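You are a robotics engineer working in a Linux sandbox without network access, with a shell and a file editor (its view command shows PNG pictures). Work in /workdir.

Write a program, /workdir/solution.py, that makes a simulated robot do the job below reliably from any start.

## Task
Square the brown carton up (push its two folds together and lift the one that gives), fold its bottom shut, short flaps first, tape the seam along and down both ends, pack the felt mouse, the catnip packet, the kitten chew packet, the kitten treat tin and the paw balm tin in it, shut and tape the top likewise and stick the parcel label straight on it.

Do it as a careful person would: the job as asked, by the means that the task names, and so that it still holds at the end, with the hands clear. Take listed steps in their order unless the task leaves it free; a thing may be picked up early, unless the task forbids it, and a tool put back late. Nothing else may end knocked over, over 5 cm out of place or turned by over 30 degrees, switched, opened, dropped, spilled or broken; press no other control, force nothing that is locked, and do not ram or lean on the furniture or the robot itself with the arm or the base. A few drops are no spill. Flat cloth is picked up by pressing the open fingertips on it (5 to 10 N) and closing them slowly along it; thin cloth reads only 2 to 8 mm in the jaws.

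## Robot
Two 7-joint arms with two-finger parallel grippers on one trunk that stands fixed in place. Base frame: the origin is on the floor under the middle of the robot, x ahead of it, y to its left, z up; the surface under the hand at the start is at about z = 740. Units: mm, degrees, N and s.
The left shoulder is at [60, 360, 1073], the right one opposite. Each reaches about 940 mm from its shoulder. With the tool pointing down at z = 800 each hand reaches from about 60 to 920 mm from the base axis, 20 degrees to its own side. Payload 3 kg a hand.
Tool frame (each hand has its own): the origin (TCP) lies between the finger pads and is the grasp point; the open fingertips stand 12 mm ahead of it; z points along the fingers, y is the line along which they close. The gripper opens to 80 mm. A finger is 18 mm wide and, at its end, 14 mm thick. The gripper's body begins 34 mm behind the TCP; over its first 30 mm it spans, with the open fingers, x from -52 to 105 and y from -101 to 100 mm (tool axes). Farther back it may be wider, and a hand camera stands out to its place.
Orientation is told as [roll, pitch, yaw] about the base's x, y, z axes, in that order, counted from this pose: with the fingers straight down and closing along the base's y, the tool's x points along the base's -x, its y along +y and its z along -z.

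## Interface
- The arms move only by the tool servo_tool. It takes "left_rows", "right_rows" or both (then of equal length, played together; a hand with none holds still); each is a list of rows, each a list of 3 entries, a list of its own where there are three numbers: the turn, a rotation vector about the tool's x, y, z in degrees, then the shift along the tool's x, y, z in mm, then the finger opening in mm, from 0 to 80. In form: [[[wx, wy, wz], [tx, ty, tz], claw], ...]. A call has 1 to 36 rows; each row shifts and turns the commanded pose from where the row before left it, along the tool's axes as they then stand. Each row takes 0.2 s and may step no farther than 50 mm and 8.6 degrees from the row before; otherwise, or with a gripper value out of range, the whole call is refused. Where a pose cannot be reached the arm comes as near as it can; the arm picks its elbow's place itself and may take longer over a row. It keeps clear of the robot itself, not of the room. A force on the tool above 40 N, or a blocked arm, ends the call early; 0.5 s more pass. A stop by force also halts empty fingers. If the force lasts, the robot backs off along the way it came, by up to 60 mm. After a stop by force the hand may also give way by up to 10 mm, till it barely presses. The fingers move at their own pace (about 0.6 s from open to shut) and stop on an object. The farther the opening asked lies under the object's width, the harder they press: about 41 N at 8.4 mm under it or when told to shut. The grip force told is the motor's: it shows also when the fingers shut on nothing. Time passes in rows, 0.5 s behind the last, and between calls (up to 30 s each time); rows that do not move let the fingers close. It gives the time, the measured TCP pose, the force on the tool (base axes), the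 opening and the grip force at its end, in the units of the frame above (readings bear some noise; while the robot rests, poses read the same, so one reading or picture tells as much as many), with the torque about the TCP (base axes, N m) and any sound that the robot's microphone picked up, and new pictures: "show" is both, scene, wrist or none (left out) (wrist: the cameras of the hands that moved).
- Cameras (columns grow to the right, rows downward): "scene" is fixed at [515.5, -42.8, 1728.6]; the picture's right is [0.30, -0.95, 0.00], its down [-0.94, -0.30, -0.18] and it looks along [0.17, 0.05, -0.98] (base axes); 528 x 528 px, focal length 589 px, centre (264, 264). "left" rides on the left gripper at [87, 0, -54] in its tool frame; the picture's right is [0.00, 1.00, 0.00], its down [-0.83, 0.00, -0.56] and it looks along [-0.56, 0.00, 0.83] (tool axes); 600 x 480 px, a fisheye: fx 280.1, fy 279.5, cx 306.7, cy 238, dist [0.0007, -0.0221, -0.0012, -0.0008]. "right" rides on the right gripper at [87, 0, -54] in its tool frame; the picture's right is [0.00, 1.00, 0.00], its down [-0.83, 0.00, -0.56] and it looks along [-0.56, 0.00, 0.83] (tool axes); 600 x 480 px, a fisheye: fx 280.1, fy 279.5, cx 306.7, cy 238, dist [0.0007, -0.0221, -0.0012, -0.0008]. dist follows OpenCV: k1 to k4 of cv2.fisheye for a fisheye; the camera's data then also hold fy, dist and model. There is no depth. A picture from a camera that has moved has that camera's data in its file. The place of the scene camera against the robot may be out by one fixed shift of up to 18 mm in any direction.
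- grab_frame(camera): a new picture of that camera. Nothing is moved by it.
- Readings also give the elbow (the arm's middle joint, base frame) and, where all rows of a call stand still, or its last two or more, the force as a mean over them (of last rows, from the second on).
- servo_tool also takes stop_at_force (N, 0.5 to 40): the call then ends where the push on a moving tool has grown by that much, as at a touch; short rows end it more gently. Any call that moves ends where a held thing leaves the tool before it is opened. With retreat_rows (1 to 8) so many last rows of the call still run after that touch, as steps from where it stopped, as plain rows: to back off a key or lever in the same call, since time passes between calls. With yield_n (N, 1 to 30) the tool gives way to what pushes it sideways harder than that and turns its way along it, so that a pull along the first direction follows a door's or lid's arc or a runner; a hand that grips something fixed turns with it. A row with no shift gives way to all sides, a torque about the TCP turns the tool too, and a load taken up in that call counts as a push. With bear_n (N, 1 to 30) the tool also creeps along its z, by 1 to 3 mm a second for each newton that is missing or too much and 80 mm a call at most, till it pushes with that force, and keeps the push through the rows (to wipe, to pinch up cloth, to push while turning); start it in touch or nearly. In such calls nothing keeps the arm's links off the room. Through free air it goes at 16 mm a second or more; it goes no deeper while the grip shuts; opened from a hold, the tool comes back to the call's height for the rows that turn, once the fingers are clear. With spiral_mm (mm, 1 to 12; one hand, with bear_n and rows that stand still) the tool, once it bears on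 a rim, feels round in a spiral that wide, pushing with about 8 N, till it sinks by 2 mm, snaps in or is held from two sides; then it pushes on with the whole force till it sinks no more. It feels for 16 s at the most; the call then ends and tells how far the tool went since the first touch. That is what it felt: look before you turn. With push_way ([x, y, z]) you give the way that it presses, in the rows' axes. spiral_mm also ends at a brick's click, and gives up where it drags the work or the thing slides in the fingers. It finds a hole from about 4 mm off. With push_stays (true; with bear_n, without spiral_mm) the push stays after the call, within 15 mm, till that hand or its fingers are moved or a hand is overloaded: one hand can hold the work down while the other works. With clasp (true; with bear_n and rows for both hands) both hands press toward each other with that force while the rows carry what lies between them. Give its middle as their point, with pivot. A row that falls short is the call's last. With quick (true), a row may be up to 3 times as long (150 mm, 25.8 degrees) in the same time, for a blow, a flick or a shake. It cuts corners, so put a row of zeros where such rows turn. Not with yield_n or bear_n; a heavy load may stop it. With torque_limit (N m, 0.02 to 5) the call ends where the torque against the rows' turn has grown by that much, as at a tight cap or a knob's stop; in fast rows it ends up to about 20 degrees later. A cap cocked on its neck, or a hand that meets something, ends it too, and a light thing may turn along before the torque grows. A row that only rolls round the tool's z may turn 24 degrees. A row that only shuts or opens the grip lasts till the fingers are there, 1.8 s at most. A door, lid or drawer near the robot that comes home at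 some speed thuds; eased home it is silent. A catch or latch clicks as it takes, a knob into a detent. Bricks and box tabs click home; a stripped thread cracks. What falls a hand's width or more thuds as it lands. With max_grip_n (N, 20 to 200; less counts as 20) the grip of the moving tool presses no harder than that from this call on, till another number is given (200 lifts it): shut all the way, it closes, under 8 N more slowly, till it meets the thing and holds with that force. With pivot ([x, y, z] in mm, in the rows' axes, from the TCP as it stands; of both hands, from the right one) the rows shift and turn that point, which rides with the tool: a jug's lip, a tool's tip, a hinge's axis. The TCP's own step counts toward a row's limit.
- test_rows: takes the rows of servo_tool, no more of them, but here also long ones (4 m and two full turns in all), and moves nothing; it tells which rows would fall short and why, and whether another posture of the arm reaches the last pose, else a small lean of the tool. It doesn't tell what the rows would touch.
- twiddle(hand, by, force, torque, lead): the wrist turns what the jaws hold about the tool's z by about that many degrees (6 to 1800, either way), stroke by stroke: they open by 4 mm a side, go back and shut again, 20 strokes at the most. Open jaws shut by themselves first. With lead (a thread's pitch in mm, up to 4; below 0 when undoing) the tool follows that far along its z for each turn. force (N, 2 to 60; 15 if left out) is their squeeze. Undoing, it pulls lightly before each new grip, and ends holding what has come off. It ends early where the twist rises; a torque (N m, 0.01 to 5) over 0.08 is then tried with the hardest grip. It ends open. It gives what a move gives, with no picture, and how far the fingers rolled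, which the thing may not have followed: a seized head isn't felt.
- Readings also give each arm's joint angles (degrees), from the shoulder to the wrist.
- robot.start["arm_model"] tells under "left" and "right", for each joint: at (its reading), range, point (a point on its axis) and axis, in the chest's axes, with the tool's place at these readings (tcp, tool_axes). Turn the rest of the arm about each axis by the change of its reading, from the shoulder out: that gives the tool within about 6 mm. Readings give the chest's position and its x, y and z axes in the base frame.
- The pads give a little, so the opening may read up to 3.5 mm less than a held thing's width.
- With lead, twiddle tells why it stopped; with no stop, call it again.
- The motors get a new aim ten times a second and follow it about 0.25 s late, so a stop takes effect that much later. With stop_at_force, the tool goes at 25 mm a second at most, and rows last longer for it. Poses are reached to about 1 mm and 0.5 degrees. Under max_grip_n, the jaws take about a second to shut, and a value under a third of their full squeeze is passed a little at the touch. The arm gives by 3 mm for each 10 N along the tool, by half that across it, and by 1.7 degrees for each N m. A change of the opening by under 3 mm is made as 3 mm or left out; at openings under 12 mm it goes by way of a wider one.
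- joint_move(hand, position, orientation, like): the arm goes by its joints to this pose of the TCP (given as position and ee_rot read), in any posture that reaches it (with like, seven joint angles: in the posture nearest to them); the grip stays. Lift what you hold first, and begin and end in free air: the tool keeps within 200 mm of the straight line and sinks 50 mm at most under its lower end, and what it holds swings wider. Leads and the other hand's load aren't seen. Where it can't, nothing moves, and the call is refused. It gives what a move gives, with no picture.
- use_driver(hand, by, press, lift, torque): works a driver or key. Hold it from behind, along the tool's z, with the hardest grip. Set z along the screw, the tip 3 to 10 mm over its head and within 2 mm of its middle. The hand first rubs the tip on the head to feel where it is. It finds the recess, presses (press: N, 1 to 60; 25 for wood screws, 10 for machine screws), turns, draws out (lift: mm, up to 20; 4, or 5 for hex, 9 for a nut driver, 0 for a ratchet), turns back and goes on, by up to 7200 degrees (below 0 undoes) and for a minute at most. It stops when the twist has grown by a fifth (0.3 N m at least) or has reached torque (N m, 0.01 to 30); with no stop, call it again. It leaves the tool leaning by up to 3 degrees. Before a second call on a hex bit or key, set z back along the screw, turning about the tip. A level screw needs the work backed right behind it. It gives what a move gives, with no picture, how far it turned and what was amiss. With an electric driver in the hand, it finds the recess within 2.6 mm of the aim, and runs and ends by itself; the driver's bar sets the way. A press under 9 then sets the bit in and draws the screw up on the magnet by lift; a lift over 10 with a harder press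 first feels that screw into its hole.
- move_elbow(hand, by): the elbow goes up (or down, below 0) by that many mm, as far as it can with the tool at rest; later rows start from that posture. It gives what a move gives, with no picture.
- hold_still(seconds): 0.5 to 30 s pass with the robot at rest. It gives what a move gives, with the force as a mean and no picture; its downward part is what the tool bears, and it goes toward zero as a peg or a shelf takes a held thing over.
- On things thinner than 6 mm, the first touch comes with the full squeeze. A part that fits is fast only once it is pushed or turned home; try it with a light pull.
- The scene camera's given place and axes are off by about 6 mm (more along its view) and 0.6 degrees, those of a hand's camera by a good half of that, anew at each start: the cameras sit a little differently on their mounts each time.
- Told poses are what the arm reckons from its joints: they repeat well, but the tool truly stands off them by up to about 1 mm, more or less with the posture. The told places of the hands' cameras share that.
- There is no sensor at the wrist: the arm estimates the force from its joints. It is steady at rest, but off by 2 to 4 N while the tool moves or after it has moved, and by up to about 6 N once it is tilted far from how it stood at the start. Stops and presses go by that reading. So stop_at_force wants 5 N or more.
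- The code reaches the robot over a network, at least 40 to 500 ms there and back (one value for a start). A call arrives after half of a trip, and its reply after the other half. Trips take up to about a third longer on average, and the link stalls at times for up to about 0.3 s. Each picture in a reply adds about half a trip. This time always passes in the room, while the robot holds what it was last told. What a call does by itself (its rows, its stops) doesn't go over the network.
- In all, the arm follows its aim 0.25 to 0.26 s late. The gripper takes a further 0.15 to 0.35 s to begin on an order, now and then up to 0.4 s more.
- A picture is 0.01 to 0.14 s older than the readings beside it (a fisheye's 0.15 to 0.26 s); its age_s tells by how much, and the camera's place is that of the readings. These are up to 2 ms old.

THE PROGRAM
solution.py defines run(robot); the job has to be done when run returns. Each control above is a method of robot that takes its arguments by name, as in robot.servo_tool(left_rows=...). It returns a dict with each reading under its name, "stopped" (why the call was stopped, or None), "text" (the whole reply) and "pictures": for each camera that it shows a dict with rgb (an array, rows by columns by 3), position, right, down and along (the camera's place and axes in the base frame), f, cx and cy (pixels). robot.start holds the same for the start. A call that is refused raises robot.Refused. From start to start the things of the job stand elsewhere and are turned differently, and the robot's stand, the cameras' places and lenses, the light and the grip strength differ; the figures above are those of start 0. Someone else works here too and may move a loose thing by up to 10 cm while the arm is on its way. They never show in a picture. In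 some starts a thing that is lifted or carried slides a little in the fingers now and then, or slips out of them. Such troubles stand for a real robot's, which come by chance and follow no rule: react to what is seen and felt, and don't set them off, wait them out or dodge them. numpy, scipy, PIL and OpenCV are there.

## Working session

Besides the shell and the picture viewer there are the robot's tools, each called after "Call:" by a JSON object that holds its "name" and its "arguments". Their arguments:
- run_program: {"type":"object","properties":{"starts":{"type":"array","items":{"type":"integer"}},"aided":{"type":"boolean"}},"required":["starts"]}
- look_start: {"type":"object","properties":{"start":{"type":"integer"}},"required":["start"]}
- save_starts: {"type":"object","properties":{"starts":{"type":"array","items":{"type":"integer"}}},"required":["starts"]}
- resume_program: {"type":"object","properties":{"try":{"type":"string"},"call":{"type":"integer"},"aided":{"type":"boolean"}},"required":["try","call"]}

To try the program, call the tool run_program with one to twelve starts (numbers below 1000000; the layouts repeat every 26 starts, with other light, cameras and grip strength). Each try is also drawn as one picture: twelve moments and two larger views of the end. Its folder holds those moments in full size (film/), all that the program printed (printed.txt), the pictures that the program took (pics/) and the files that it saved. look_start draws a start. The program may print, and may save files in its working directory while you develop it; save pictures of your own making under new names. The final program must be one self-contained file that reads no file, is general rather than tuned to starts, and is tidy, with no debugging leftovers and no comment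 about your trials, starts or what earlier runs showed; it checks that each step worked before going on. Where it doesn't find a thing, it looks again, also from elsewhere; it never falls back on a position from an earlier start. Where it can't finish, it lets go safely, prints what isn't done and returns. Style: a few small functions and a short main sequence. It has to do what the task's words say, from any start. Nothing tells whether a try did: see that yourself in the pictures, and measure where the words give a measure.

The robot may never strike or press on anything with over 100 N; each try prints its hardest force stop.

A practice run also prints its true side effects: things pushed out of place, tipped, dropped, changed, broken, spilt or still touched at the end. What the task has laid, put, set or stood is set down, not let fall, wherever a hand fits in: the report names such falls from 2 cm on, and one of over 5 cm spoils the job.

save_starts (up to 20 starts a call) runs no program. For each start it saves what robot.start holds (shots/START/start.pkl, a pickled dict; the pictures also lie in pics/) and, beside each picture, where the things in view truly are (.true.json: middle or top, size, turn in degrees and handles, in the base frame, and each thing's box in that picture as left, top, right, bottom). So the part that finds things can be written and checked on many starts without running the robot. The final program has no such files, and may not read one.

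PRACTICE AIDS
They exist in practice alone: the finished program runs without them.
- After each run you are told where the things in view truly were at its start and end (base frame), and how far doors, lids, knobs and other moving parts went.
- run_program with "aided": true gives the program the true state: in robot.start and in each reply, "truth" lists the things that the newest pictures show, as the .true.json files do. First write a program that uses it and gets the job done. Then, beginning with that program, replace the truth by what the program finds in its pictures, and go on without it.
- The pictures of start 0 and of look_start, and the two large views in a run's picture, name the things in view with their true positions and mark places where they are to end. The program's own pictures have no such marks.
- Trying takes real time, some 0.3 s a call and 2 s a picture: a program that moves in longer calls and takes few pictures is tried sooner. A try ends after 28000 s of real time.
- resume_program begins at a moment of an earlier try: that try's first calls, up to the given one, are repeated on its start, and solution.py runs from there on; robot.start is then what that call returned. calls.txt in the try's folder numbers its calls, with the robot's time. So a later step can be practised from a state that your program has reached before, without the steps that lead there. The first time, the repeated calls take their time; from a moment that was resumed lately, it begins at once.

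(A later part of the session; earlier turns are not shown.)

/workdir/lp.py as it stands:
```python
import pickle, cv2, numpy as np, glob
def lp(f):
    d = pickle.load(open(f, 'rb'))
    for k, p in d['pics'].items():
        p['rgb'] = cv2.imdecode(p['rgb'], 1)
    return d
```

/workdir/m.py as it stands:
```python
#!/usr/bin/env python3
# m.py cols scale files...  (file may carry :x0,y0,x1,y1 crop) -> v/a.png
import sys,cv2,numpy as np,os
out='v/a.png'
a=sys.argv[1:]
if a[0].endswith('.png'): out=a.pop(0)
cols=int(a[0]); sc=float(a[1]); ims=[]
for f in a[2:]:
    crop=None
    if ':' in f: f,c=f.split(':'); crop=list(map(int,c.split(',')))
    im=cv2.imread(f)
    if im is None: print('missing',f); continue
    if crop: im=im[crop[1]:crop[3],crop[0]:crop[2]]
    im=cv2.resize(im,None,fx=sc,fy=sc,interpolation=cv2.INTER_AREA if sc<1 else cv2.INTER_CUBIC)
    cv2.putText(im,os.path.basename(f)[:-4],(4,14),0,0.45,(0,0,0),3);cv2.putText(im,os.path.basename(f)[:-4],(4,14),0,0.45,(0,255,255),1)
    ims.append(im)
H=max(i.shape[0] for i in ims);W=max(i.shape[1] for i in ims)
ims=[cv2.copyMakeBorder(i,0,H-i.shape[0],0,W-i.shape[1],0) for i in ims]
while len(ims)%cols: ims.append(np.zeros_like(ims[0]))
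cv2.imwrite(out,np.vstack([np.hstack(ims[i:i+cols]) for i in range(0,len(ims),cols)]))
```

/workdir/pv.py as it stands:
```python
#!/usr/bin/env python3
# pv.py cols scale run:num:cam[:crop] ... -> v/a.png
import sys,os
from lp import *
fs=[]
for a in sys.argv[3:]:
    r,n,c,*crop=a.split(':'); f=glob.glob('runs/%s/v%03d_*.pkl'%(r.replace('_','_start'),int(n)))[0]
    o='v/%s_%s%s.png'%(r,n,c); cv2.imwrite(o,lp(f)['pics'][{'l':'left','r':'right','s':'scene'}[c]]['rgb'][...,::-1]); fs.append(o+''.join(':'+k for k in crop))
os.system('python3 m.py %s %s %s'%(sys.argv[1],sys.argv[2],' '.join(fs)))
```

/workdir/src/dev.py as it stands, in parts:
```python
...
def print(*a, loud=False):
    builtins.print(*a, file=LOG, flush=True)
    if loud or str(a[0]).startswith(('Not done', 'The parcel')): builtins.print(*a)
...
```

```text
FAILED #496 t=927 the robot refused a move: it found no way there; nothing moved | call:139 < jump:205 < take_label:1472 < label_box:1529
peek labelled [ 627.4 -130.7  -20.    -1.6] (array([  0.1, -39.7,   0.7]), np.float64(0.0), 0) l F[-1.3  1.  -0.2] w14.4 r F[-0.6 -0.4  0.7] w44.2
The parcel is done.

start 87: the program ran to its end; ended at 1077 s after 529 calls; force stops 0; side effects: none; picture: runs/109_start87/film.png
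truly, at the start (base frame, mm): brown carton middle [729.0, 42.0, 742.0], turned -104.0 degrees; felt mouse middle [711.0, 223.0, 762.0], turned 0.0 degrees; brown carton inside top [691.0, 52.0, 828.0], turned -104.0 degrees; catnip packet middle [886.0, 363.0, 766.0], turned -88.0 degrees; kitten chew packet middle [802.0, 365.0, 767.0], turned -93.0 degrees; kitten treat tin middle [886.0, 243.0, 771.0], turned -90.0 degrees; paw balm tin middle [806.0, 265.0, 764.0], turned -90.0 degrees; parcel label middle [633.0, 347.0, 825.0], turned -90.0 degrees; tea towel middle [500.0, 752.0, 882.0], its own corners [[333.0, 865.0, 880.0], [335.0, 861.0, 882.0], [342.0, 862.0, 883.0], [346.0, 862.0, 886.0]], 27% lying open; ironing board middle [400.0, 750.0, 439.0], turned 0.0 degrees; brown carton back bottom flap middle [602.0, -101.0, 752.0], turned to 0.0 degrees (shut 90.0, open 0.0); brown carton right bottom flap middle [600.0, -126.0, 745.0], turned to -0.0 degrees (shut 90.0, open 0.0); brown carton back wall middle [689.0, -122.0, 752.0], turned to 178.0 degrees (shut 90.0, open 0.0); brown carton back top flap middle [775.0, -144.0, 752.0], turned to 0.0 degrees (shut 90.0, open 0.0); brown carton front bottom flap middle [643.0, 64.0, 742.0], turned to 0.0 degrees (shut 90.0, open 0.0); brown carton left bottom flap middle [653.0, 87.0, 749.0], turned to 0.0 degrees (shut 90.0, open 0.0)
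truly, at the end (base frame, mm): brown carton middle [601.0, -216.0, 787.0], turned 160.0 degrees; parcel label middle [612.0, -172.0, 835.0], turned -110.0 degrees; label feeder middle [659.0, 347.0, 787.0], turned -90.0 degrees; brown carton front top flap middle [616.0, -175.0, 833.0], turned to 90.2 degrees (shut 90.0, open 0.0); brown carton left top flap middle [692.0, -158.0, 829.0], turned to 89.9 degrees (shut 90.0, open 0.0); blue tape gun middle [762.0, -402.0, 779.0], turned -1.0 degrees; brown carton right top flap middle [564.0, -108.0, 829.0], turned to 89.9 degrees (shut 90.0, open 0.0); tape gun board middle [764.0, -402.0, 745.0], turned -94.0 degrees; goods board middle [750.0, 305.0, 745.0], turned -90.0 degrees; brown carton back top flap middle [640.0, -91.0, 833.0], turned to 90.2 degrees (shut 90.0, open 0.0); brown carton left wall middle [733.0, -171.0, 787.0], turned to 87.7 degrees (shut 90.0, open 0.0); brown carton right wall middle [523.0, -94.0, 787.0], turned to 87.7 degrees (shut 90.0, open 0.0)
truly, parts that move: brown carton back bottom flap turns from 90 (shut) to 0 (open) degrees: 0 at the start, -34.7 to 90.3 on the way, 90 at the end; brown carton right bottom flap turns from 90 (shut) to 0 (open) degrees: -0 at the start, -0 to 92.1 on the way, 89.7 at the end; brown carton back wall turns from 90 (shut) to 0 (open) degrees: 178 at the start, 55.1 to 178 on the way, 92.3 at the end; brown carton back top flap turns from 90 (shut) to 0 (open) degrees: 0 at the start, -35.7 to 90.3 on the way, 90.2 at the end; brown carton front bottom flap turns from 90 (shut) to 0 (open) degrees: 0 at the start, -1.5 to 90.3 on the way, 90 at the end; brown carton left bottom flap turns from 90 (shut) to 0 (open) degrees: 0 at the start, 0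 to 92 on the way, 89.7 at the end; brown carton left wall turns from 90 (shut) to 0 (open) degrees: 2 at the start, 2 to 124.9 on the way, 87.7 at the end; brown carton right top flap turns from 90 (shut) to 0 (open) degrees: -0 at the start, -0.5 to 91.8 on the way, 89.9 at the end
FAILED #197 t=420 the felt mouse is not well in the fingers | pick:1369 < pack:1437
peek labelled [ 627.8 -133.5  -20.    -2. ] (array([ -1.7, -41.6,   0.7]), np.float64(0.0), 0) l F[1.5 0.6 1.2] w14.5 r F[ 1.9 -0.5  0.5] w44.1
The parcel is done.

start 88: the program ran to its end; ended at 986 s after 489 calls; force stops 0; side effects: none; picture: runs/109_start88/film.png
truly, at the start (base frame, mm): brown carton middle [628.0, -12.0, 742.0], turned -102.0 degrees; felt mouse middle [661.0, 173.0, 762.0], turned 0.0 degrees; brown carton inside top [589.0, -4.0, 828.0], turned -102.0 degrees; catnip packet middle [836.0, 313.0, 766.0], turned -88.0 degrees; kitten chew packet middle [752.0, 315.0, 767.0], turned -93.0 degrees; kitten treat tin middle [836.0, 193.0, 771.0], turned -90.0 degrees; paw balm tin middle [756.0, 215.0, 764.0], turned -90.0 degrees; parcel label middle [583.0, 297.0, 825.0], turned -90.0 degrees; label feeder middle [609.0, 297.0, 787.0], turned -90.0 degrees; brown carton back bottom flap middle [505.0, -159.0, 752.0], turned to 0.0 degrees (shut 90.0, open 0.0); brown carton back wall middle [592.0, -178.0, 752.0], turned to 178.0 degrees (shut 90.0, open 0.0); brown carton right bottom flap middle [504.0, -185.0, 745.0], turned to -0.0 degrees (shut 90.0, open 0.0); brown carton right wall middle [587.0, -203.0, 745.0], turned to 2.0 degrees (shut 90.0, open 0.0); goods board middle [700.0, 255.0, 745.0], turned -90.0 degrees; brown carton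 back top flap middle [679.0, -197.0, 752.0], turned to 0.0 degrees (shut 90.0, open 0.0); brown carton front bottom flap middle [541.0, 7.0, 742.0], turned to 0.0 degrees (shut 90.0, open 0.0)
truly, at the end (base frame, mm): brown carton middle [602.0, -219.0, 787.0], turned 160.0 degrees; parcel label middle [612.0, -173.0, 835.0], turned -109.0 degrees; label feeder middle [609.0, 297.0, 787.0], turned -90.0 degrees; brown carton front top flap middle [617.0, -178.0, 833.0], turned to 90.2 degrees (shut 90.0, open 0.0); brown carton left top flap middle [692.0, -161.0, 829.0], turned to 89.9 degrees (shut 90.0, open 0.0); blue tape gun middle [770.0, -442.0, 779.0], turned -5.0 degrees; brown carton right top flap middle [564.0, -111.0, 829.0], turned to 89.9 degrees (shut 90.0, open 0.0); goods board middle [700.0, 255.0, 745.0], turned -90.0 degrees; brown carton back top flap middle [640.0, -94.0, 833.0], turned to 90.2 degrees (shut 90.0, open 0.0); brown carton left wall middle [734.0, -174.0, 787.0], turned to 87.7 degrees (shut 90.0, open 0.0); tape gun board middle [776.0, -442.0, 745.0], turned -98.0 degrees; tea towel middle [450.0, 702.0, 882.0], its own corners [[283.0, 815.0, 880.0], [285.0, 811.0, 882.0], [292.0, 812.0, 883.0], [296.0, 812.0, 886.0]], 27% lying open; brown carton right wall middle [523.0, -98.0, 787.0], turned to 87.7 degrees (shut 90.0, open 0.0)
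truly, parts that move: brown carton back bottom flap turns from 90 (shut) to 0 (open) degrees: 0 at the start, -35.3 to 90.3 on the way, 90 at the end; brown carton back wall turns from 90 (shut) to 0 (open) degrees: 178 at the start, 55 to 178 on the way, 92.3 at the end; brown carton right bottom flap turns from 90 (shut) to 0 (open) degrees: -0 at the start, -0 to 91.2 on the way, 89.7 at the end; brown carton right wall turns from 90 (shut) to 0 (open) degrees: 2 at the start, 2 to 125 on the way, 87.7 at the end; brown carton back top flap turns from 90 (shut) to 0 (open) degrees: 0 at the start, -35.2 to 90.3 on the way, 90.2 at the end; brown carton front bottom flap turns from 90 (shut) to 0 (open) degrees: 0 at the start, -1.5 to 90.3 on the way, 90 at the end; brown carton right top flap turns from 90 (shut) to 0 (open) degrees: -0 at the start, -0.3 to 90.9 on the way, 89.9 at the end; brown carton left bottom flap turns from 90 (shut) to 0 (open) degrees: 0 at the start, 0 to 91.3 on the way, 89.7 at the end
peek labelled [ 628.6 -136.4  -20.    -2.2] (array([ -3. , -40.1,   0.7]), np.float64(1.0), 0) l F[ 1.8  1.9 -0.1] w14.3 r F[0.4 0.1 0.5] w44.0
The parcel is done.

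start 89: the program ran to its end; ended at 1060 s after 525 calls; force stops 0; side effects: none; picture: runs/109_start89/film.png
truly, at the start (base frame, mm): brown carton middle [705.0, -51.0, 742.0], turned -102.0 degrees; felt mouse middle [661.0, 123.0, 762.0], turned 0.0 degrees; brown carton inside top [666.0, -43.0, 828.0], turned -102.0 degrees; catnip packet middle [836.0, 263.0, 766.0], turned -88.0 degrees; kitten chew packet middle [752.0, 265.0, 767.0], turned -93.0 degrees; kitten treat tin middle [836.0, 143.0, 771.0], turned -90.0 degrees; paw balm tin middle [756.0, 165.0, 764.0], turned -90.0 degrees; parcel label middle [583.0, 247.0, 825.0], turned -90.0 degrees; label feeder middle [609.0, 247.0, 787.0], turned -90.0 degrees; goods board middle [700.0, 205.0, 745.0], turned -90.0 degrees; brown carton back bottom flap middle [582.0, -199.0, 752.0], turned to 0.0 degrees (shut 90.0, open 0.0); brown carton right bottom flap middle [581.0, -224.0, 745.0], turned to -0.0 degrees (shut 90.0, open 0.0); brown carton back wall middle [669.0, -217.0, 752.0], turned to 178.0 degrees (shut 90.0, open 0.0); brown carton front bottom flap middle [618.0, -33.0, 742.0], turned to 0.0 degrees (shut 90.0, open 0.0); brown carton left bottom flap middle [627.0, -9.0, 749.0], turned to 0.0 degrees (shut 90.0, open 0.0); brown carton right wall middle [664.0, -242.0, 745.0], turned to 2.0 degrees (shut 90.0, open 0.0)
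truly, at the end (base frame, mm): brown carton middle [604.0, -215.0, 787.0], turned 161.0 degrees; parcel label middle [614.0, -172.0, 835.0], turned -109.0 degrees; brown carton front top flap middle [618.0, -175.0, 833.0], turned to 90.2 degrees (shut 90.0, open 0.0); label feeder middle [609.0, 247.0, 787.0], turned -90.0 degrees; blue tape gun middle [682.0, -487.0, 779.0], turned 0.0 degrees; brown carton left top flap middle [694.0, -157.0, 829.0], turned to 89.9 degrees (shut 90.0, open 0.0); tape gun board middle [686.0, -484.0, 745.0], turned -93.0 degrees; tea towel middle [450.0, 652.0, 882.0], its own corners [[283.0, 765.0, 880.0], [285.0, 761.0, 882.0], [292.0, 762.0, 883.0], [296.0, 762.0, 886.0]], 27% lying open; brown carton right top flap middle [565.0, -108.0, 829.0], turned to 89.9 degrees (shut 90.0, open 0.0); brown carton back top flap middle [641.0, -90.0, 833.0], turned to 90.2 degrees (shut 90.0, open 0.0); brown carton left wall middle [735.0, -169.0, 787.0], turned to 87.7 degrees (shut 90.0, open 0.0); goods board middle [700.0, 205.0, 745.0], turned -90.0 degrees; brown carton right wall middle [524.0, -95.0, 787.0], turned to 87.7 degrees (shut 90.0, open 0.0)
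truly, parts that move: brown carton back bottom flap turns from 90 (shut) to 0 (open) degrees: 0 at the start, -35.3 to 90.3 on the way, 90 at the end; brown carton right bottom flap turns from 90 (shut) to 0 (open) degrees: -0 at the start, -0 to 91.1 on the way, 89.7 at the end; brown carton back wall turns from 90 (shut) to 0 (open) degrees: 178 at the start, 55.2 to 178 on the way, 92.3 at the end; brown carton front bottom flap turns from 90 (shut) to 0 (open) degrees: 0 at the start, -1.5 to 90.3 on the way, 90 at the end; brown carton left bottom flap turns from 90 (shut) to 0 (open) degrees: 0 at the start, 0 to 91.4 on the way, 89.7 at the end; brown carton right wall turns from 90 (shut) to 0 (open) degrees: 2 at the start, 2 to 124.8 on the way, 87.7 at the end; brown carton right top flap turns from 90 (shut) to 0 (open) degrees: -0 at the start, -1.5 to 90.5 on the way, 89.9 at the end; brown carton back top flap turns from 90 (shut) to 0 (open) degrees: 0 at the start, -35.4 to 90.3 on the way, 90.2 at the end
FAILED #334 t=665 the paw balm tin is not well in the fingers | pick:1369 < pack:1437
peek labelled [ 629.5 -132.   -19.    -2. ] (array([ -1.6, -42.8,   0.7]), np.float64(0.0), 0) l F[-0.3 -0.2 -0.9] w14.4 r F[0.9 0.4 0.4] w44.0
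The parcel is done.

start 90: the program ran to its end; ended at 1102 s after 569 calls; force stops 0; side effects: none; picture: runs/109_start90/film.png
truly, at the start (base frame, mm): brown carton middle [636.0, -48.0, 742.0], turned -108.0 degrees; felt mouse middle [661.0, 123.0, 762.0], turned 0.0 degrees; brown carton inside top [599.0, -36.0, 828.0], turned -108.0 degrees; catnip packet middle [836.0, 263.0, 766.0], turned -88.0 degrees; kitten chew packet middle [752.0, 265.0, 767.0], turned -93.0 degrees; kitten treat tin middle [836.0, 143.0, 771.0], turned -90.0 degrees; paw balm tin middle [756.0, 165.0, 764.0], turned -90.0 degrees; parcel label middle [583.0, 247.0, 825.0], turned -90.0 degrees; brown carton back bottom flap middle [499.0, -182.0, 752.0], turned to 0.0 degrees (shut 90.0, open 0.0); brown carton back wall middle [583.0, -209.0, 752.0], turned to 178.0 degrees (shut 90.0, open 0.0); brown carton right bottom flap middle [495.0, -207.0, 745.0], turned to -0.0 degrees (shut 90.0, open 0.0); brown carton front bottom flap middle [552.0, -20.0, 742.0], turned to 0.0 degrees (shut 90.0, open 0.0); brown carton left bottom flap middle [564.0, 2.0, 749.0], turned to 0.0 degrees (shut 90.0, open 0.0); label feeder middle [609.0, 247.0, 787.0], turned -90.0 degrees; brown carton left wall middle [644.0, -24.0, 749.0], turned to 2.0 degrees (shut 90.0, open 0.0); brown carton back top flap middle [668.0, -237.0, 752.0], turned to 0.0 degrees (shut 90.0, open 0.0)
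truly, at the end (base frame, mm): brown carton middle [600.0, -217.0, 787.0], turned 160.0 degrees; parcel label middle [613.0, -172.0, 836.0], turned -108.0 degrees; brown carton front top flap middle [615.0, -177.0, 833.0], turned to 90.1 degrees (shut 90.0, open 0.0); label feeder middle [609.0, 247.0, 787.0], turned -90.0 degrees; brown carton left top flap middle [691.0, -159.0, 829.0], turned to 89.9 degrees (shut 90.0, open 0.0); blue tape gun middle [724.0, -498.0, 779.0], turned -6.0 degrees; tea towel middle [450.0, 652.0, 882.0], its own corners [[283.0, 765.0, 880.0], [285.0, 761.0, 882.0], [292.0, 762.0, 883.0], [296.0, 762.0, 886.0]], 27% lying open; brown carton right top flap middle [563.0, -110.0, 829.0], turned to 89.9 degrees (shut 90.0, open 0.0); brown carton back top flap middle [639.0, -93.0, 833.0], turned to 90.1 degrees (shut 90.0, open 0.0); tape gun board middle [729.0, -497.0, 745.0], turned -99.0 degrees; brown carton left wall middle [732.0, -172.0, 787.0], turned to 87.7 degrees (shut 90.0, open 0.0); goods board middle [700.0, 205.0, 745.0], turned -90.0 degrees; brown carton right wall middle [522.0, -97.0, 787.0], turned to 87.7 degrees (shut 90.0, open 0.0)
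truly, parts that move: brown carton back bottom flap turns from 90 (shut) to 0 (open) degrees: 0 at the start, -35.4 to 90.3 on the way, 90 at the end; brown carton back wall turns from 90 (shut) to 0 (open) degrees: 178 at the start, 56.1 to 178 on the way, 92.3 at the end; brown carton right bottom flap turns from 90 (shut) to 0 (open) degrees: -0 at the start, -0 to 92.1 on the way, 89.7 at the end; brown carton front bottom flap turns from 90 (shut) to 0 (open) degrees: 0 at the start, -1.5 to 90.3 on the way, 90 at the end; brown carton left bottom flap turns from 90 (shut) to 0 (open) degrees: 0 at the start, 0 to 91.8 on the way, 89.7 at the end; brown carton left wall turns from 90 (shut) to 0 (open) degrees: 2 at the start, 2 to 123.9 on the way, 87.7 at the end; brown carton back top flap turns from 90 (shut) to 0 (open) degrees: 0 at the start, -35.3 to 90.3 on the way, 90.1 at the end; brown carton right top flap turns from 90 (shut) to 0 (open) degrees: -0 at the start, -1.1 to 91.9 on the way, 89.9 at the end
FAILED #300 t=596 stopped in row 4 (left hand): the held thing left the tool; the commanded pose is now the  | move:171 < pick:1370 < pack:1437
FAILED #360 t=695 stopped in row 4 (left hand): the held thing left the tool; the commanded pose is now the  | move:171 < pick:1370 < pack:1437
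FAILED #518 t=999 the robot refused a move: it found no way there; nothing moved | call:139 < jump:205 < take_label:1472 < label_box:1529
peek labelled [ 626.6 -134.4  -20.    -2.2] (array([  0.1, -40. ,   1.7]), np.float64(2.0), 4) l F[2.9 1.3 1.4] w13.5 r F[-0.1 -1.4  0.1] w44.0
The parcel is done.

start 91: the program ran to its end; ended at 920 s after 491 calls; force stops 0; side effects: none; picture: runs/109_start91/film.png
truly, at the start (base frame, mm): brown carton middle [694.0, -104.0, 742.0], turned -99.0 degrees; felt mouse middle [667.0, 128.0, 762.0], turned 0.0 degrees; brown carton inside top [655.0, -97.0, 828.0], turned -99.0 degrees; catnip packet middle [842.0, 268.0, 766.0], turned -88.0 degrees; kitten chew packet middle [758.0, 270.0, 767.0], turned -93.0 degrees; kitten treat tin middle [842.0, 148.0, 771.0], turned -90.0 degrees; paw balm tin middle [762.0, 170.0, 764.0], turned -90.0 degrees; parcel label middle [589.0, 252.0, 825.0], turned -90.0 degrees; label feeder middle [615.0, 252.0, 787.0], turned -90.0 degrees; goods board middle [706.0, 210.0, 745.0], turned -90.0 degrees; brown carton back bottom flap middle [578.0, -257.0, 752.0], turned to 0.0 degrees (shut 90.0, open 0.0); brown carton back wall middle [666.0, -271.0, 752.0], turned to 178.0 degrees (shut 90.0, open 0.0); brown carton front bottom flap middle [606.0, -89.0, 742.0], turned to 0.0 degrees (shut 90.0, open 0.0); brown carton left bottom flap middle [614.0, -65.0, 749.0], turned to 0.0 degrees (shut 90.0, open 0.0); brown carton left wall middle [698.0, -79.0, 749.0], turned to 2.0 degrees (shut 90.0, open 0.0); brown carton back top flap middle [753.0, -286.0, 752.0], turned to 0.0 degrees (shut 90.0, open 0.0)
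truly, at the end (base frame, mm): brown carton middle [600.0, -216.0, 787.0], turned 160.0 degrees; parcel label middle [611.0, -170.0, 835.0], turned -110.0 degrees; brown carton front top flap middle [615.0, -175.0, 833.0], turned to 90.2 degrees (shut 90.0, open 0.0); label feeder middle [615.0, 252.0, 787.0], turned -90.0 degrees; brown carton left top flap middle [691.0, -158.0, 829.0], turned to 89.9 degrees (shut 90.0, open 0.0); blue tape gun middle [754.0, -502.0, 779.0], turned 19.0 degrees; brown carton right top flap middle [563.0, -108.0, 829.0], turned to 89.9 degrees (shut 90.0, open 0.0); brown carton back top flap middle [638.0, -91.0, 833.0], turned to 90.2 degrees (shut 90.0, open 0.0); brown carton left wall middle [732.0, -171.0, 787.0], turned to 87.7 degrees (shut 90.0, open 0.0); tape gun board middle [760.0, -500.0, 745.0], turned -74.0 degrees; goods board middle [706.0, 210.0, 745.0], turned -90.0 degrees; brown carton right wall middle [521.0, -95.0, 787.0], turned to 87.7 degrees (shut 90.0, open 0.0)
truly, parts that move: brown carton back bottom flap turns from 90 (shut) to 0 (open) degrees: 0 at the start, -35.1 to 90.3 on the way, 90 at the end; brown carton back wall turns from 90 (shut) to 0 (open) degrees: 178 at the start, 55.6 to 178 on the way, 92.3 at the end; brown carton front bottom flap turns from 90 (shut) to 0 (open) degrees: 0 at the start, -1.5 to 90.3 on the way, 90 at the end; brown carton left bottom flap turns from 90 (shut) to 0 (open) degrees: 0 at the start, 0 to 90.9 on the way, 89.7 at the end; brown carton left wall turns from 90 (shut) to 0 (open) degrees: 2 at the start, 2 to 124.4 on the way, 87.7 at the end; brown carton back top flap turns from 90 (shut) to 0 (open) degrees: 0 at the start, -35.2 to 90.3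 on the way, 90.2 at the end; brown carton front top flap turns from 90 (shut) to 0 (open) degrees: 0 at the start, -1.5 to 90.3 on the way, 90.2 at the end; brown carton right wall turns from 90 (shut) to 0 (open) degrees: 2 at the start, 2 to 124.4 on the way, 87.7 at the end
peek labelled [ 626.6 -133.4  -20.    -2.2] (array([ -2.1, -39.7,   0.7]), np.float64(0.0), 0) l F[1.4 0.8 1.2] w14.5 r F[-2.1  1.7 -1.5] w44.0
The parcel is done.

start 92: the program ran to its end; ended at 1243 s after 639 calls; force stops 0; side effects: none; picture: runs/109_start92/film.png
truly, at the start (base frame, mm): brown carton middle [632.0, -19.0, 742.0], turned -75.0 degrees; felt mouse middle [661.0, 173.0, 762.0], turned 0.0 degrees; brown carton inside top [594.0, -29.0, 828.0], turned -75.0 degrees; catnip packet middle [836.0, 313.0, 766.0], turned -88.0 degrees; kitten chew packet middle [752.0, 315.0, 767.0], turned -93.0 degrees; kitten treat tin middle [836.0, 193.0, 771.0], turned -90.0 degrees; paw balm tin middle [756.0, 215.0, 764.0], turned -90.0 degrees; parcel label middle [583.0, 297.0, 825.0], turned -90.0 degrees; brown carton back wall middle [676.0, -183.0, 752.0], turned to 178.0 degrees (shut 90.0, open 0.0); label feeder middle [609.0, 297.0, 787.0], turned -90.0 degrees; brown carton back top flap middle [762.0, -160.0, 752.0], turned to 0.0 degrees (shut 90.0, open 0.0); brown carton right wall middle [683.0, -208.0, 745.0], turned to 2.0 degrees (shut 90.0, open 0.0); brown carton back bottom flap middle [591.0, -206.0, 752.0], turned to 0.0 degrees (shut 90.0, open 0.0); brown carton right bottom flap middle [601.0, -230.0, 745.0], turned to -0.0 degrees (shut 90.0, open 0.0); brown carton left wall middle [626.0, 5.0, 749.0], turned to 2.0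 degrees (shut 90.0, open 0.0); brown carton front top flap middle [718.0, 4.0, 742.0], turned to 0.0 degrees (shut 90.0, open 0.0)
truly, at the end (base frame, mm): brown carton middle [599.0, -215.0, 787.0], turned 160.0 degrees; parcel label middle [613.0, -173.0, 835.0], turned -111.0 degrees; label feeder middle [608.0, 297.0, 787.0], turned -91.0 degrees; brown carton front top flap middle [614.0, -174.0, 833.0], turned to 90.1 degrees (shut 90.0, open 0.0); blue tape gun middle [696.0, -447.0, 779.0], turned -11.0 degrees; brown carton left top flap middle [690.0, -157.0, 829.0], turned to 89.8 degrees (shut 90.0, open 0.0); tape gun board middle [703.0, -447.0, 745.0], turned -103.0 degrees; brown carton right top flap middle [562.0, -107.0, 829.0], turned to 89.8 degrees (shut 90.0, open 0.0); goods board middle [700.0, 255.0, 745.0], turned -90.0 degrees; brown carton back top flap middle [638.0, -90.0, 833.0], turned to 90.1 degrees (shut 90.0, open 0.0); brown carton left wall middle [731.0, -170.0, 787.0], turned to 87.7 degrees (shut 90.0, open 0.0); tea towel middle [450.0, 702.0, 882.0], its own corners [[283.0, 815.0, 880.0], [285.0, 811.0, 882.0], [292.0, 812.0, 883.0], [296.0, 812.0, 886.0]], 27% lying open; brown carton right wall middle [521.0, -93.0, 787.0], turned to 87.7 degrees (shut 90.0, open 0.0)
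truly, parts that move: brown carton back wall turns from 90 (shut) to 0 (open) degrees: 178 at the start, 55 to 178 on the way, 92.3 at the end; brown carton back top flap turns from 90 (shut) to 0 (open) degrees: 0 at the start, -35.2 to 90.2 on the way, 90.1 at the end; brown carton right wall turns from 90 (shut) to 0 (open) degrees: 2 at the start, 2 to 125 on the way, 87.7 at the end; brown carton back bottom flap turns from 90 (shut) to 0 (open) degrees: 0 at the start, -34.9 to 90.2 on the way, 90 at the end; brown carton right bottom flap turns from 90 (shut) to 0 (open) degrees: -0 at the start, -0 to 91.4 on the way, 89.7 at the end; brown carton left wall turns from 90 (shut) to 0 (open) degrees: 2 at the start, 2 to 125 on the way, 87.7 at the end; brown carton front top flap turns from 90 (shut) to 0 (open) degrees: 0 at the start, -1.4 to 90.3 on the way, 90.1 at the end; brown carton right top flap turns from 90 (shut) to 0 (open) degrees: -0 at the start, -0.3 to 90.9 on the way, 89.8 at the end
FAILED #136 t=291 stopped in row 11 (left hand): the arm was blocked (hand on something outside); the comman | move:171 < to:1029 < tape_seam:1077 < shut_and_tape:1111
FAILED #295 t=594 the felt mouse is not well in the fingers | pick:1369 < pack:1437
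peek labelled [ 625.8 -132.5  -20.    -2. ] (array([  1.8, -42.5,   0.7]), np.float64(-1.0), 0) l F[ 0.7  0.7 -2.2] w14.3 r F[-0.7 -1.   0.8] w44.0
The parcel is done.

start 93: the program ran to its end; ended at 957 s after 490 calls; force stops 0; side effects: none; picture: runs/109_start93/film.png
truly, at the start (base frame, mm): brown carton middle [639.0, -89.0, 742.0], turned -78.0 degrees; felt mouse middle [661.0, 123.0, 762.0], turned 0.0 degrees; brown carton inside top [600.0, -97.0, 828.0], turned -78.0 degrees; catnip packet middle [836.0, 263.0, 766.0], turned -88.0 degrees; kitten chew packet middle [752.0, 265.0, 767.0], turned -93.0 degrees; kitten treat tin middle [836.0, 143.0, 771.0], turned -90.0 degrees; paw balm tin middle [756.0, 165.0, 764.0], turned -90.0 degrees; parcel label middle [583.0, 247.0, 825.0], turned -90.0 degrees; label feeder middle [609.0, 247.0, 787.0], turned -90.0 degrees; goods board middle [700.0, 205.0, 745.0], turned -90.0 degrees; brown carton back bottom flap middle [586.0, -273.0, 752.0], turned to 0.0 degrees (shut 90.0, open 0.0); brown carton right bottom flap middle [595.0, -297.0, 745.0], turned to -0.0 degrees (shut 90.0, open 0.0); brown carton back wall middle [673.0, -255.0, 752.0], turned to 178.0 degrees (shut 90.0, open 0.0); brown carton front bottom flap middle [552.0, -106.0, 742.0], turned to 0.0 degrees (shut 90.0, open 0.0); brown carton right wall middle [678.0, -280.0, 745.0], turned to 2.0 degrees (shut 90.0, open 0.0); brown carton left bottom flap middle [550.0, -81.0, 749.0], turned to 0.0 degrees (shut 90.0, open 0.0)
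truly, at the end (base frame, mm): brown carton middle [600.0, -215.0, 787.0], turned 160.0 degrees; parcel label middle [612.0, -171.0, 835.0], turned -110.0 degrees; brown carton front top flap middle [615.0, -175.0, 833.0], turned to 90.2 degrees (shut 90.0, open 0.0); label feeder middle [609.0, 247.0, 787.0], turned -90.0 degrees; brown carton left top flap middle [691.0, -158.0, 829.0], turned to 89.9 degrees (shut 90.0, open 0.0); blue tape gun middle [755.0, -491.0, 779.0], turned -5.0 degrees; tea towel middle [450.0, 652.0, 882.0], its own corners [[283.0, 765.0, 880.0], [285.0, 761.0, 882.0], [292.0, 762.0, 883.0], [296.0, 762.0, 886.0]], 27% lying open; brown carton right top flap middle [564.0, -107.0, 829.0], turned to 89.9 degrees (shut 90.0, open 0.0); brown carton back top flap middle [640.0, -91.0, 833.0], turned to 90.2 degrees (shut 90.0, open 0.0); brown carton left wall middle [732.0, -172.0, 787.0], turned to 87.8 degrees (shut 90.0, open 0.0); tape gun board middle [762.0, -492.0, 745.0], turned -98.0 degrees; goods board middle [700.0, 205.0, 745.0], turned -90.0 degrees; brown carton right wall middle [523.0, -94.0, 787.0], turned to 87.8 degrees (shut 90.0, open 0.0)
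truly, parts that move: brown carton back bottom flap turns from 90 (shut) to 0 (open) degrees: 0 at the start, -34.6 to 90.3 on the way, 90 at the end; brown carton right bottom flap turns from 90 (shut) to 0 (open) degrees: -0 at the start, -0 to 91 on the way, 89.7 at the end; brown carton back wall turns from 90 (shut) to 0 (open) degrees: 178 at the start, 55 to 178 on the way, 92.2 at the end; brown carton front bottom flap turns from 90 (shut) to 0 (open) degrees: 0 at the start, -1.5 to 90.3 on the way, 90 at the end; brown carton right wall turns from 90 (shut) to 0 (open) degrees: 2 at the start, 2 to 125 on the way, 87.8 at the end; brown carton left bottom flap turns from 90 (shut) to 0 (open) degrees: 0 at the start, 0 to 90.9 on the way, 89.7 at the end; brown carton right top flap turns from 90 (shut) to 0 (open) degrees: -0 at the start, -0.7 to 90.9 on the way, 89.9 at the end; brown carton back top flap turns from 90 (shut) to 0 (open) degrees: 0 at the start, -34.7 to 90.3 on the way, 90.2 at the end
peek labelled [ 627.4 -132.7  -20.    -1.6] (array([ -1.4, -41.3,   0.7]), np.float64(0.0), 0) l F[-1.2 -0.9  1.5] w14.2 r F[-2.2  0.1  0.3] w44.1
The parcel is done.
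```

```bash
cd /workdir; grep -B7 -A12 "FAILED #136" runs/109_start92/log.txt | cut -c1-200; for s in 81 90; do grep -A1 "FAILED.*refused" runs/109_start$s/log.txt | tail -1 | cut -c1-140; done; grep -A14 "^elbow" runs/109_start90/log.txt | cut -c1-200; grep -c "low way" runs/109*/log.txt | tr '\n' ' '; grep -h "^hold" runs/109*/log.txt | cut -c1-80 | head -8
```

```text
  roller [-120.7  -24.    52. ] [-2.7 -0.8 -1.2] F [-3.2 -0.2 -1.3] [-0.08, 0.65, 0.25] w 22.0  rip [-10 -31  49 165 148  62 -14]
  roller [-120.  -31.   52.] [-3.3 -0.7 -1.3] F [-5.1  1.5 -1.7] [0.06, 0.48, -0.07] w 22.0  [-10 -29  49 165 148  62 -15]
  roller [-119.9  -38.    52. ] [-2.9 -0.8 -1.4] F [-3.4  3.6 -0.9] [-0.04, 0.52, 0.05] w 22.0  [-11 -27  50 165 148  63 -17]
  roller [-119.4  -42.    52. ] [-3.5 -0.7 -1.7] F [-4.2  2.5 -1.4] [0.26, 0.66, 0.15] w 22.0  rip [-12 -26  50 165 149  63 -18]
   #136 NOTE the left forearm leant on something, up to 10 N
   #136 NOTE heard: snap
   #136 NOTE stopped in row 11 (left hand): the arm was blocked (hand on something outside); the commanded pose is now the measured one
FAILED #136 t=291 stopped in row 11 (left hand): the arm was blocked (hand on something outside); the comman | move:171 < to:1029 < tape_seam:1077 < shut_and_tape:1111
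end #136 t=291 l[ 662.3 -146.2  930.6] F[-0.6 -0.3 -1.1] w50 q[ 35  56  10  53  -9  71 -65] r[ 421.4 -155.2 1131.9] F[-0.1 -0.3 -3.8] w22 q[ -8 -42  18 164 105  67  40]
SEE 17 #139 t=291 failed None q0.00 err  
While trying to shut and tape its bottom: stopped in row 11 (left hand): the arm was blocked (hand on something outside); the commanded pose is now the measured one.
   #141 tight right [-13 -50   8 168  92  75  44] draw_back
   #143 NOTE left hand out of reach, approached as far as the arm can: row 7 (row 7: the arm is stretched; short by 13.0 mm and 0.0 degrees)
gun away #145 t=303 r[ 528.9 -299.2 1195.6] F[ 0.6  1.  -4. ] w22 q[-18 -20   1 140  82  81  62]
gun over #146 t=307 r[ 650.1 -455.3 1049.8] F[-1.7  1.8 -2.4] w22 q[-13   4   4 120  -1  44   2]
STEP #152 t=320 shut and tape its bottom
SEE 18 #154 t=324 carton [ 594.2 -121.3  -18.4    2.    88.4   87.2   67.2   46.8] q0.15 err [-36.7  15.2  -0.4  -0.3] bb90 fb90 ft0 lb90 lt0 rb90 rt0 
SEE 19 #157 t=330 carton [ 605.6 -127.1  -17.5    1.4   88.4   87.9   65.9   50.2] q0.18 err [-25.4   9.4   0.5  -0.8] bb90 fb90 ft0 lb90 lt0 rb90 
SEE 20 #161 t=338 carton [ 614.1 -125.2  -18.5    2.6   90.1   85.7   66.9   44.8] q0.15 err [-16.9  11.3  -0.5   0.3] bb90 bt0 fb90 lb90 lt0 rb90 
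   wide search (array([ 629.4, -136.2,  -18. ,    1.8,   86.7,   89.1,   85.3,   39.5]), np.float64(0.12274028802262345)) (array([ 628.8, -135.9,  -18. ,    1.8,   88.4,   89.2,   88.3,   39.3]), np.f
end #496 t=927 l[ 600.6  290.6 1000.8] F[-1.3 -0.8 -0.9] w80 q[ 17   4 -10 125   1  51   6] r[ 679.7 -400.7  999.7] F[ 0.9 -0.2  0. ] w80 q[
end #518 t=999 l[ 599.5  289.3 1000.2] F[-0.3  0.2  1.5] w80 q[ 12   4  -4 124   0  52   7] r[ 680.5 -399.7 1000.2] F[-0.4 -1.4 -0.9] w80 q[
elbow [127.1, 544.2, 1334.0] #531 t=1020 l[505.3 245.7 955. ] F[3.5 3.2 1.5] w80 q[ -94   38  102  154 -110   36    6]
   #539 NOTE stopped in row 1 (left hand): the held thing left the tool; the commanded pose is now the measured one
peeled [196.0, 526.7, 1319.0] #540 t=1035 l[580.3 246.1 929.3] F[2.6 0.4 0.2] w0 q[ -73   37   81  140 -114   33    6]
SEE 68 #544 t=1039 carton [ 629.1 -133.7  -19.7   -3.8] q0.27 err [ 1.   0.5  0.3 -1.3] bt90 ft90 lt89 rt89 
held -0.4 #552 t=1060 l[ 573.6 -159.7  864.4] F[2.  2.9 2.1] w0 q[   0   58   56  100 -108   46    4] r[ 658.2 -191.2  850.4] F[-2.6 -1.2  4.7] w44 q[ -11   45   29   90   -7   71 -143]
dabbed #559 t=1086 l[ 626.9  172.1 1014. ] F[2.7 1.9 1.1] w14 q[-64  29  78 130 -85  17 -28] r[ 568.2 -159.3  854.2] F[ 1.  -1.3 -0.7] w44 q[  -7   22   28  128  -18   34 -126]
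peek labelled [ 626.6 -134.4  -20.    -2.2] (array([  0.1, -40. ,   1.7]), np.float64(2.0), 4) l F[2.9 1.3 1.4] w13.5 r F[-0.1 -1.4  0.1] w44.0
SEE 69 #561 t=1088 labelled None q0.00 err  
SEE 70 #562 t=1088 label on the carton [ 613.5 -171.   -18.3] q0.47 err [0.5 1. ] 
SEE 71 #563 t=1088 carton [ 626.4 -133.3  -19.6   -2.6] q0.24 err [-0.2  1.   0.4 -0.3] bt90 ft90 lt89 rt89 
   label at 0.4775745971634251 -39.835548855126795 1.3289503646834961
The parcel is done.
runs/109_start70/log.txt:1 runs/109_start79/log.txt:3 runs/109_start81/log.txt:2 runs/109_start87/log.txt:0 runs/109_start88/log.txt:2 runs/109_start89/log.txt:2 runs/109_start90/log.txt:1 runs/109_start91/log.txt:2 runs/109_start92/log.txt:2 runs/109_start93/log.txt:1 hold #129 t=279 l[ 662.9 -147.9  931.1] F[0.7 0.2 6.7] w50 r[ 384.2  -44.5 1047.
hold #470 t=938 l[ 660.6 -146.1  847.1] F[-3.5  3.1  6.2] w49 r[386.9 -32.2 963.
hold #124 t=258 l[ 661.7 -144.9  930.8] F[-1.3 -0.3  6.3] w50 r[ 385.9  -40.  10
hold #524 t=983 l[ 662.  -143.6  846.7] F[-1.8  1.   5.9] w49 r[384.4 -40.1 962.
hold #146 t=306 l[ 661.4 -140.9  929.9] F[-1.9  1.2  5.7] w50 r[ 384.6  -37.  10
hold #468 t=883 l[ 662.1 -142.5  845.9] F[-1.4  1.2  7.1] w51 r[385.5 -34.3 963.
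hold #123 t=277 l[ 661.8 -149.4  931.1] F[-0.3  0.8  8.1] w50 r[ 383.9  -44.3 10
hold #464 t=943 l[ 661.3 -145.2  847. ] F[-0.6  2.8  9. ] w50 r[385.7 -36.9 964.
```

```bash
cd /workdir && python3 pv.py 3 0.9 109_92:17:s 109_90:69:r 109_88:$(ls runs/109_start88/v*labelled.pkl | sed 's/.*v0*\([0-9]*\)_.*/\1/'):r; grep -h "leant" runs/0[89]*/log.txt runs/10*/log.txt | cut -c1-100 | sort | uniq -c | head; grep -A22 "STEP #152" runs/109_start92/log.txt | tail -18 | cut -c1-170
```

```text
      1    #133 NOTE the left forearm leant on something, up to 9 N
      1    #136 NOTE the left forearm leant on something, up to 10 N
      1    #26 NOTE the right forearm leant on something, up to 44 N
      1    #27 NOTE the right forearm leant on something, up to 11 N
      1    #28 NOTE the right forearm leant on something, up to 16 N
      1    #34 NOTE the right forearm leant on something, up to 44 N
      1    #35 NOTE the right forearm leant on something, up to 13 N
      1    #36 NOTE the right forearm leant on something, up to 16 N
      1    #447 NOTE the left forearm leant on something, up to 13 N
      1    #452 NOTE the left forearm leant on something, up to 4 N
SEE 21 #164 t=346 carton [ 629.4 -136.2  -18.     1.8   86.7   89.1   85.3   39.5] q0.12 err [-2.   0.5 -0.  -0.8] bb90 fb90 ft0 lb90 rb90 rt0 
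shut #167 t=359 l[ 550.7 -111.7  930.3] F[-3.4  2.1  7.2] w50 r[ 689.4 -182.7  933.7] F[-2.4  1.5  9.9] w0
SEE 22 #171 t=365 carton [ 631.4 -136.8  -18.4    2.1   89.8   84.1   91.3   87.3] q0.18 err [-0.   0.9 -0.4 -0.5] bb90 fb90 lb90 lt0 rb90 
   goal (np.float64(581.0), np.float64(-115.0), np.float64(-19.999999999999996))
both #174 t=371 l[ 551.3 -111.7  930.7] F[-3.1  1.4  7.8] w50 q[38 32  7 95 -5 53 29] r[ 707.3 -201.4  932. ] F[-3.3 -1.   9.6] w50 q[-19  40  40  91 -22  66  44]
slid #175 t=375 l[503.5 -87.9 930.6] F[ 0.  -0.5  4.9] w50 r[ 657.8 -181.8  932.1] F[ 2.8 -0.4  9.7] w50
SEE 23 #178 t=376 carton [ 583.2 -115.6  -19.9    1.9   90.    89.8   91.5   90.4] q0.18 err [-0.7  0.7 -0.9 -0.7] bb90 fb90 lb89 lt0 rb89 
SEE 24 #181 t=380 tape gun [ 825.  -521.1   -9.9] q0.34 err  
SEE 25 #184 t=386 tape gun [ 827.2 -519.9   -9.2] q0.31 err [ 0.6 -0.4] 
  roller [131.6 -38.  -46. ] [-0.4 -0.1 -0.1] F [-1.1  0.2 -2.5] [-0.27, -0.09, -0.07] w 22.0  [-13  58  19  63  72  70 109]
  roller [131.6 -38.  -46. ] [-0.5 -0.2 -0.5] F [-0.8  0.4 -1.7] [-0.3, -0.07, -0.07] w 22.0  [-13  58  19  63  72  70 109]
  roller [129.1 -37.5 -46. ] [ 0.2 -1.1 -0.8] F [ 0.3 -0.7 -3.9] [-0.03, -0.11, 0.21] w 22.0  [-13  58  19  64  72  70 109]
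  roller [126.6 -37.  -46. ] [ 0.  -0.2 -0.2] F [ 0.5 -1.9 -4.1] [0.03, -0.12, 0.27] w 22.0  [-13  57  20  65  72  70 109]
  roller [124.1 -36.5 -46. ] [ 1.3 -0.8 -1.2] F [ 2.4 -1.3 -5.5] [0.05, -0.41, 0.01] w 22.0  rip [-13  56  20  66  73  70 108]
  roller [122. -36. -46.] [ 3.1 -1.1 -2. ] F [ 6.5 -2.1 -3.5] [-0.15, -0.51, 0.23] w 22.0  [-14  56  20  67  73  69 107]
  roller [121.7 -29.  -46. ] [ 3.  -1.2 -3.3] F [ 4.7 -1.5 -6.4] [-0.16, -0.8, -0.07] w 22.0  [-14  55  20  67  73  69 107]
  roller [121.2 -22.  -46. ] [ 3.4 -1.7 -3.1] F [ 5.7 -2.1 -5.4] [-0.34, -0.79, 0.15] w 22.0  [-14  54  20  68  73  69 108]
  roller [121.2 -15.  -46. ] [ 3.1 -0.9 -3.6] F [ 4.9 -1.9 -4.5] [-0.45, -0.82, 0.1] w 22.0  [-14  54  20  68  73  69 108]
```

View /workdir/v/a.png

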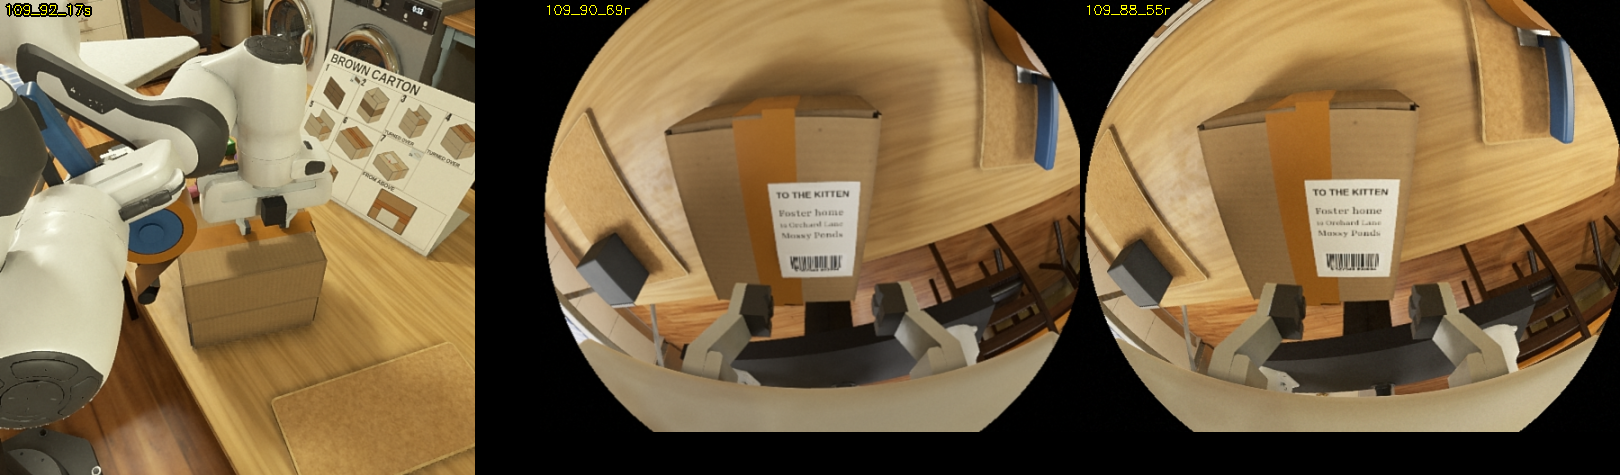

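```bash
cd /workdir && grep "leant" runs/0[89]*/log.txt runs/10*/log.txt | cut -c1-90; grep "peek labelled" runs/*/log.txt | wc -l;  grep "peek labelled" runs/*/log.txt | grep -v "0.7\]), np.float64([-0-9.]*), 0)" | cut -c1-175; grep -h "^held" runs/10[039]*/log.txt | awk '{print $2}' | tr '\n' ' '
```

```text
runs/084_start51/log.txt:   #133 NOTE the left forearm leant on something, up to 9 N
runs/086_start51/log.txt:   #88 NOTE the left forearm leant on something, up to 11 N
runs/093_start53/log.txt:   #580 NOTE the left forearm leant on something, up to 20 N
runs/093_start59/log.txt:   #447 NOTE the left forearm leant on something, up to 13 N
runs/093_start59/log.txt:   #452 NOTE the left forearm leant on something, up to 4 N
runs/093_start59/log.txt:   #453 NOTE the left forearm leant on something, up to 6 N
runs/093_start59/log.txt:   #462 NOTE the left forearm leant on something, up to 13 N
runs/093_start59/log.txt:   #466 NOTE the left forearm leant on something, up to 10 N
runs/093_start59/log.txt:   #467 NOTE the left forearm leant on something, up to 11 N
runs/093_start59/log.txt:   #468 NOTE the left forearm leant on something, up to 11 N
runs/093_start59/log.txt:   #469 NOTE the left forearm leant on something, up to 9 N
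runs/093_start59/log.txt:   #477 NOTE the left forearm leant on something, up to 18 N
runs/093_start59/log.txt:   #481 NOTE the left forearm leant on something, up to 13 N
runs/093_start59/log.txt:   #482 NOTE the left forearm leant on something, up to 13 N
runs/093_start59/log.txt:   #483 NOTE the left forearm leant on something, up to 13 N
runs/093_start59/log.txt:   #484 NOTE the left forearm leant on something, up to 12 N
runs/093_start59/log.txt:   #492 NOTE the left forearm leant on something, up to 11 N
runs/093_start59/log.txt:   #496 NOTE the left forearm leant on something, up to 7 N
runs/093_start59/log.txt:   #497 NOTE the left forearm leant on something, up to 8 N
runs/093_start59/log.txt:   #498 NOTE the left forearm leant on something, up to 8 N
runs/093_start59/log.txt:   #499 NOTE the left forearm leant on something, up to 7 N
runs/093_start59/log.txt:   #507 NOTE the left forearm leant on something, up to 30 N
runs/093_start59/log.txt:   #522 NOTE the left forearm leant on something, up to 32 N
runs/093_start59/log.txt:   #537 NOTE the left forearm leant on something, up to 31 N
runs/104_start74/log.txt:   #26 NOTE the right forearm leant on something, up to 44 N
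runs/104_start74/log.txt:   #27 NOTE the right forearm leant on something, up to 11 N
runs/104_start74/log.txt:   #28 NOTE the right forearm leant on something, up to 16 N
runs/104_start74/log.txt:   #34 NOTE the right forearm leant on something, up to 44 N
runs/104_start74/log.txt:   #35 NOTE the right forearm leant on something, up to 13 N
runs/104_start74/log.txt:   #36 NOTE the right forearm leant on something, up to 16 N
runs/109_start92/log.txt:   #136 NOTE the left forearm leant on something, up to 10 N
45
runs/093_start61/log.txt:peek labelled [ 627.6 -133.4  -20.    -2.2] (array([  1.4, -64. ,   0.7]), np.float64(1.0), 1) l F[-0.1 -2.2 -0.8] w14.3 r F[ 0.2 -0.6 -0.7] w44.0
runs/109_start90/log.txt:peek labelled [ 626.6 -134.4  -20.    -2.2] (array([  0.1, -40. ,   1.7]), np.float64(2.0), 4) l F[2.9 1.3 1.4] w13.5 r F[-0.1 -1.4  0.1] w44.0
-0.8 -0.9 -0.9 -0.7 -1.1 -0.5 -0.9 -2.0 -0.6 -1.2 -0.7 -0.7 -0.8 -0.2 -1.0 -0.7 -0.6 -1.3 -0.9 -1.3 -0.4 -0.4 -0.8 -0.8 -1.3 
```

```bash
cd /workdir && cat m.py | head -20; ls runs/109_start90/film | tail -4; python3 - <<'E'
from lp import *
d=lp('runs/109_start90/v069_labelled.pkl'); print(d['truth']['parcel label'])
e=lp(glob.glob('runs/109_start88/v*labelled.pkl')[0]); print(e['truth']['parcel label'])
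a=np.hstack([cv2.resize(x['pics']['right']['rgb'][180:330,230:380],None,fx=4,fy=4,interpolation=cv2.INTER_CUBIC) for x in (d,e)])
cv2.imwrite('v/a.png',a[...,::-1])
E
```

```text
#!/usr/bin/env python3
# m.py cols scale files...  (file may carry :x0,y0,x1,y1 crop) -> v/a.png
import sys,cv2,numpy as np,os
out='v/a.png'
a=sys.argv[1:]
if a[0].endswith('.png'): out=a.pop(0)
cols=int(a[0]); sc=float(a[1]); ims=[]
for f in a[2:]:
    crop=None
    if ':' in f: f,c=f.split(':'); crop=list(map(int,c.split(',')))
    im=cv2.imread(f)
    if im is None: print('missing',f); continue
    if crop: im=im[crop[1]:crop[3],crop[0]:crop[2]]
    im=cv2.resize(im,None,fx=sc,fy=sc,interpolation=cv2.INTER_AREA if sc<1 else cv2.INTER_CUBIC)
    cv2.putText(im,os.path.basename(f)[:-4],(4,14),0,0.45,(0,0,0),3);cv2.putText(im,os.path.basename(f)[:-4],(4,14),0,0.45,(0,255,255),1)
    ims.append(im)
H=max(i.shape[0] for i in ims);W=max(i.shape[1] for i in ims)
ims=[cv2.copyMakeBorder(i,0,H-i.shape[0],0,W-i.shape[1],0) for i in ims]
while len(ims)%cols: ims.append(np.zeros_like(ims[0]))
cv2.imwrite(out,np.vstack([np.hstack(ims[i:i+cols]) for i in range(0,len(ims),cols)]))
08_696s.png
09_814s.png
10_951s.png
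11_1102s.png
{'name': 'parcel label', 'centre': [613.0, -172.0, 836.0], 'size': [76.0, 114.0, 0.0], 'yaw': -108.0, 'tilt': 4, 'foot_top_z': [835.0, 838.0]}
{'name': 'parcel label', 'centre': [612.0, -173.0, 835.0], 'size': [76.0, 114.0, 0.0], 'yaw': -109.0, 'tilt': 0, 'foot_top_z': [835.0, 835.0]}
```

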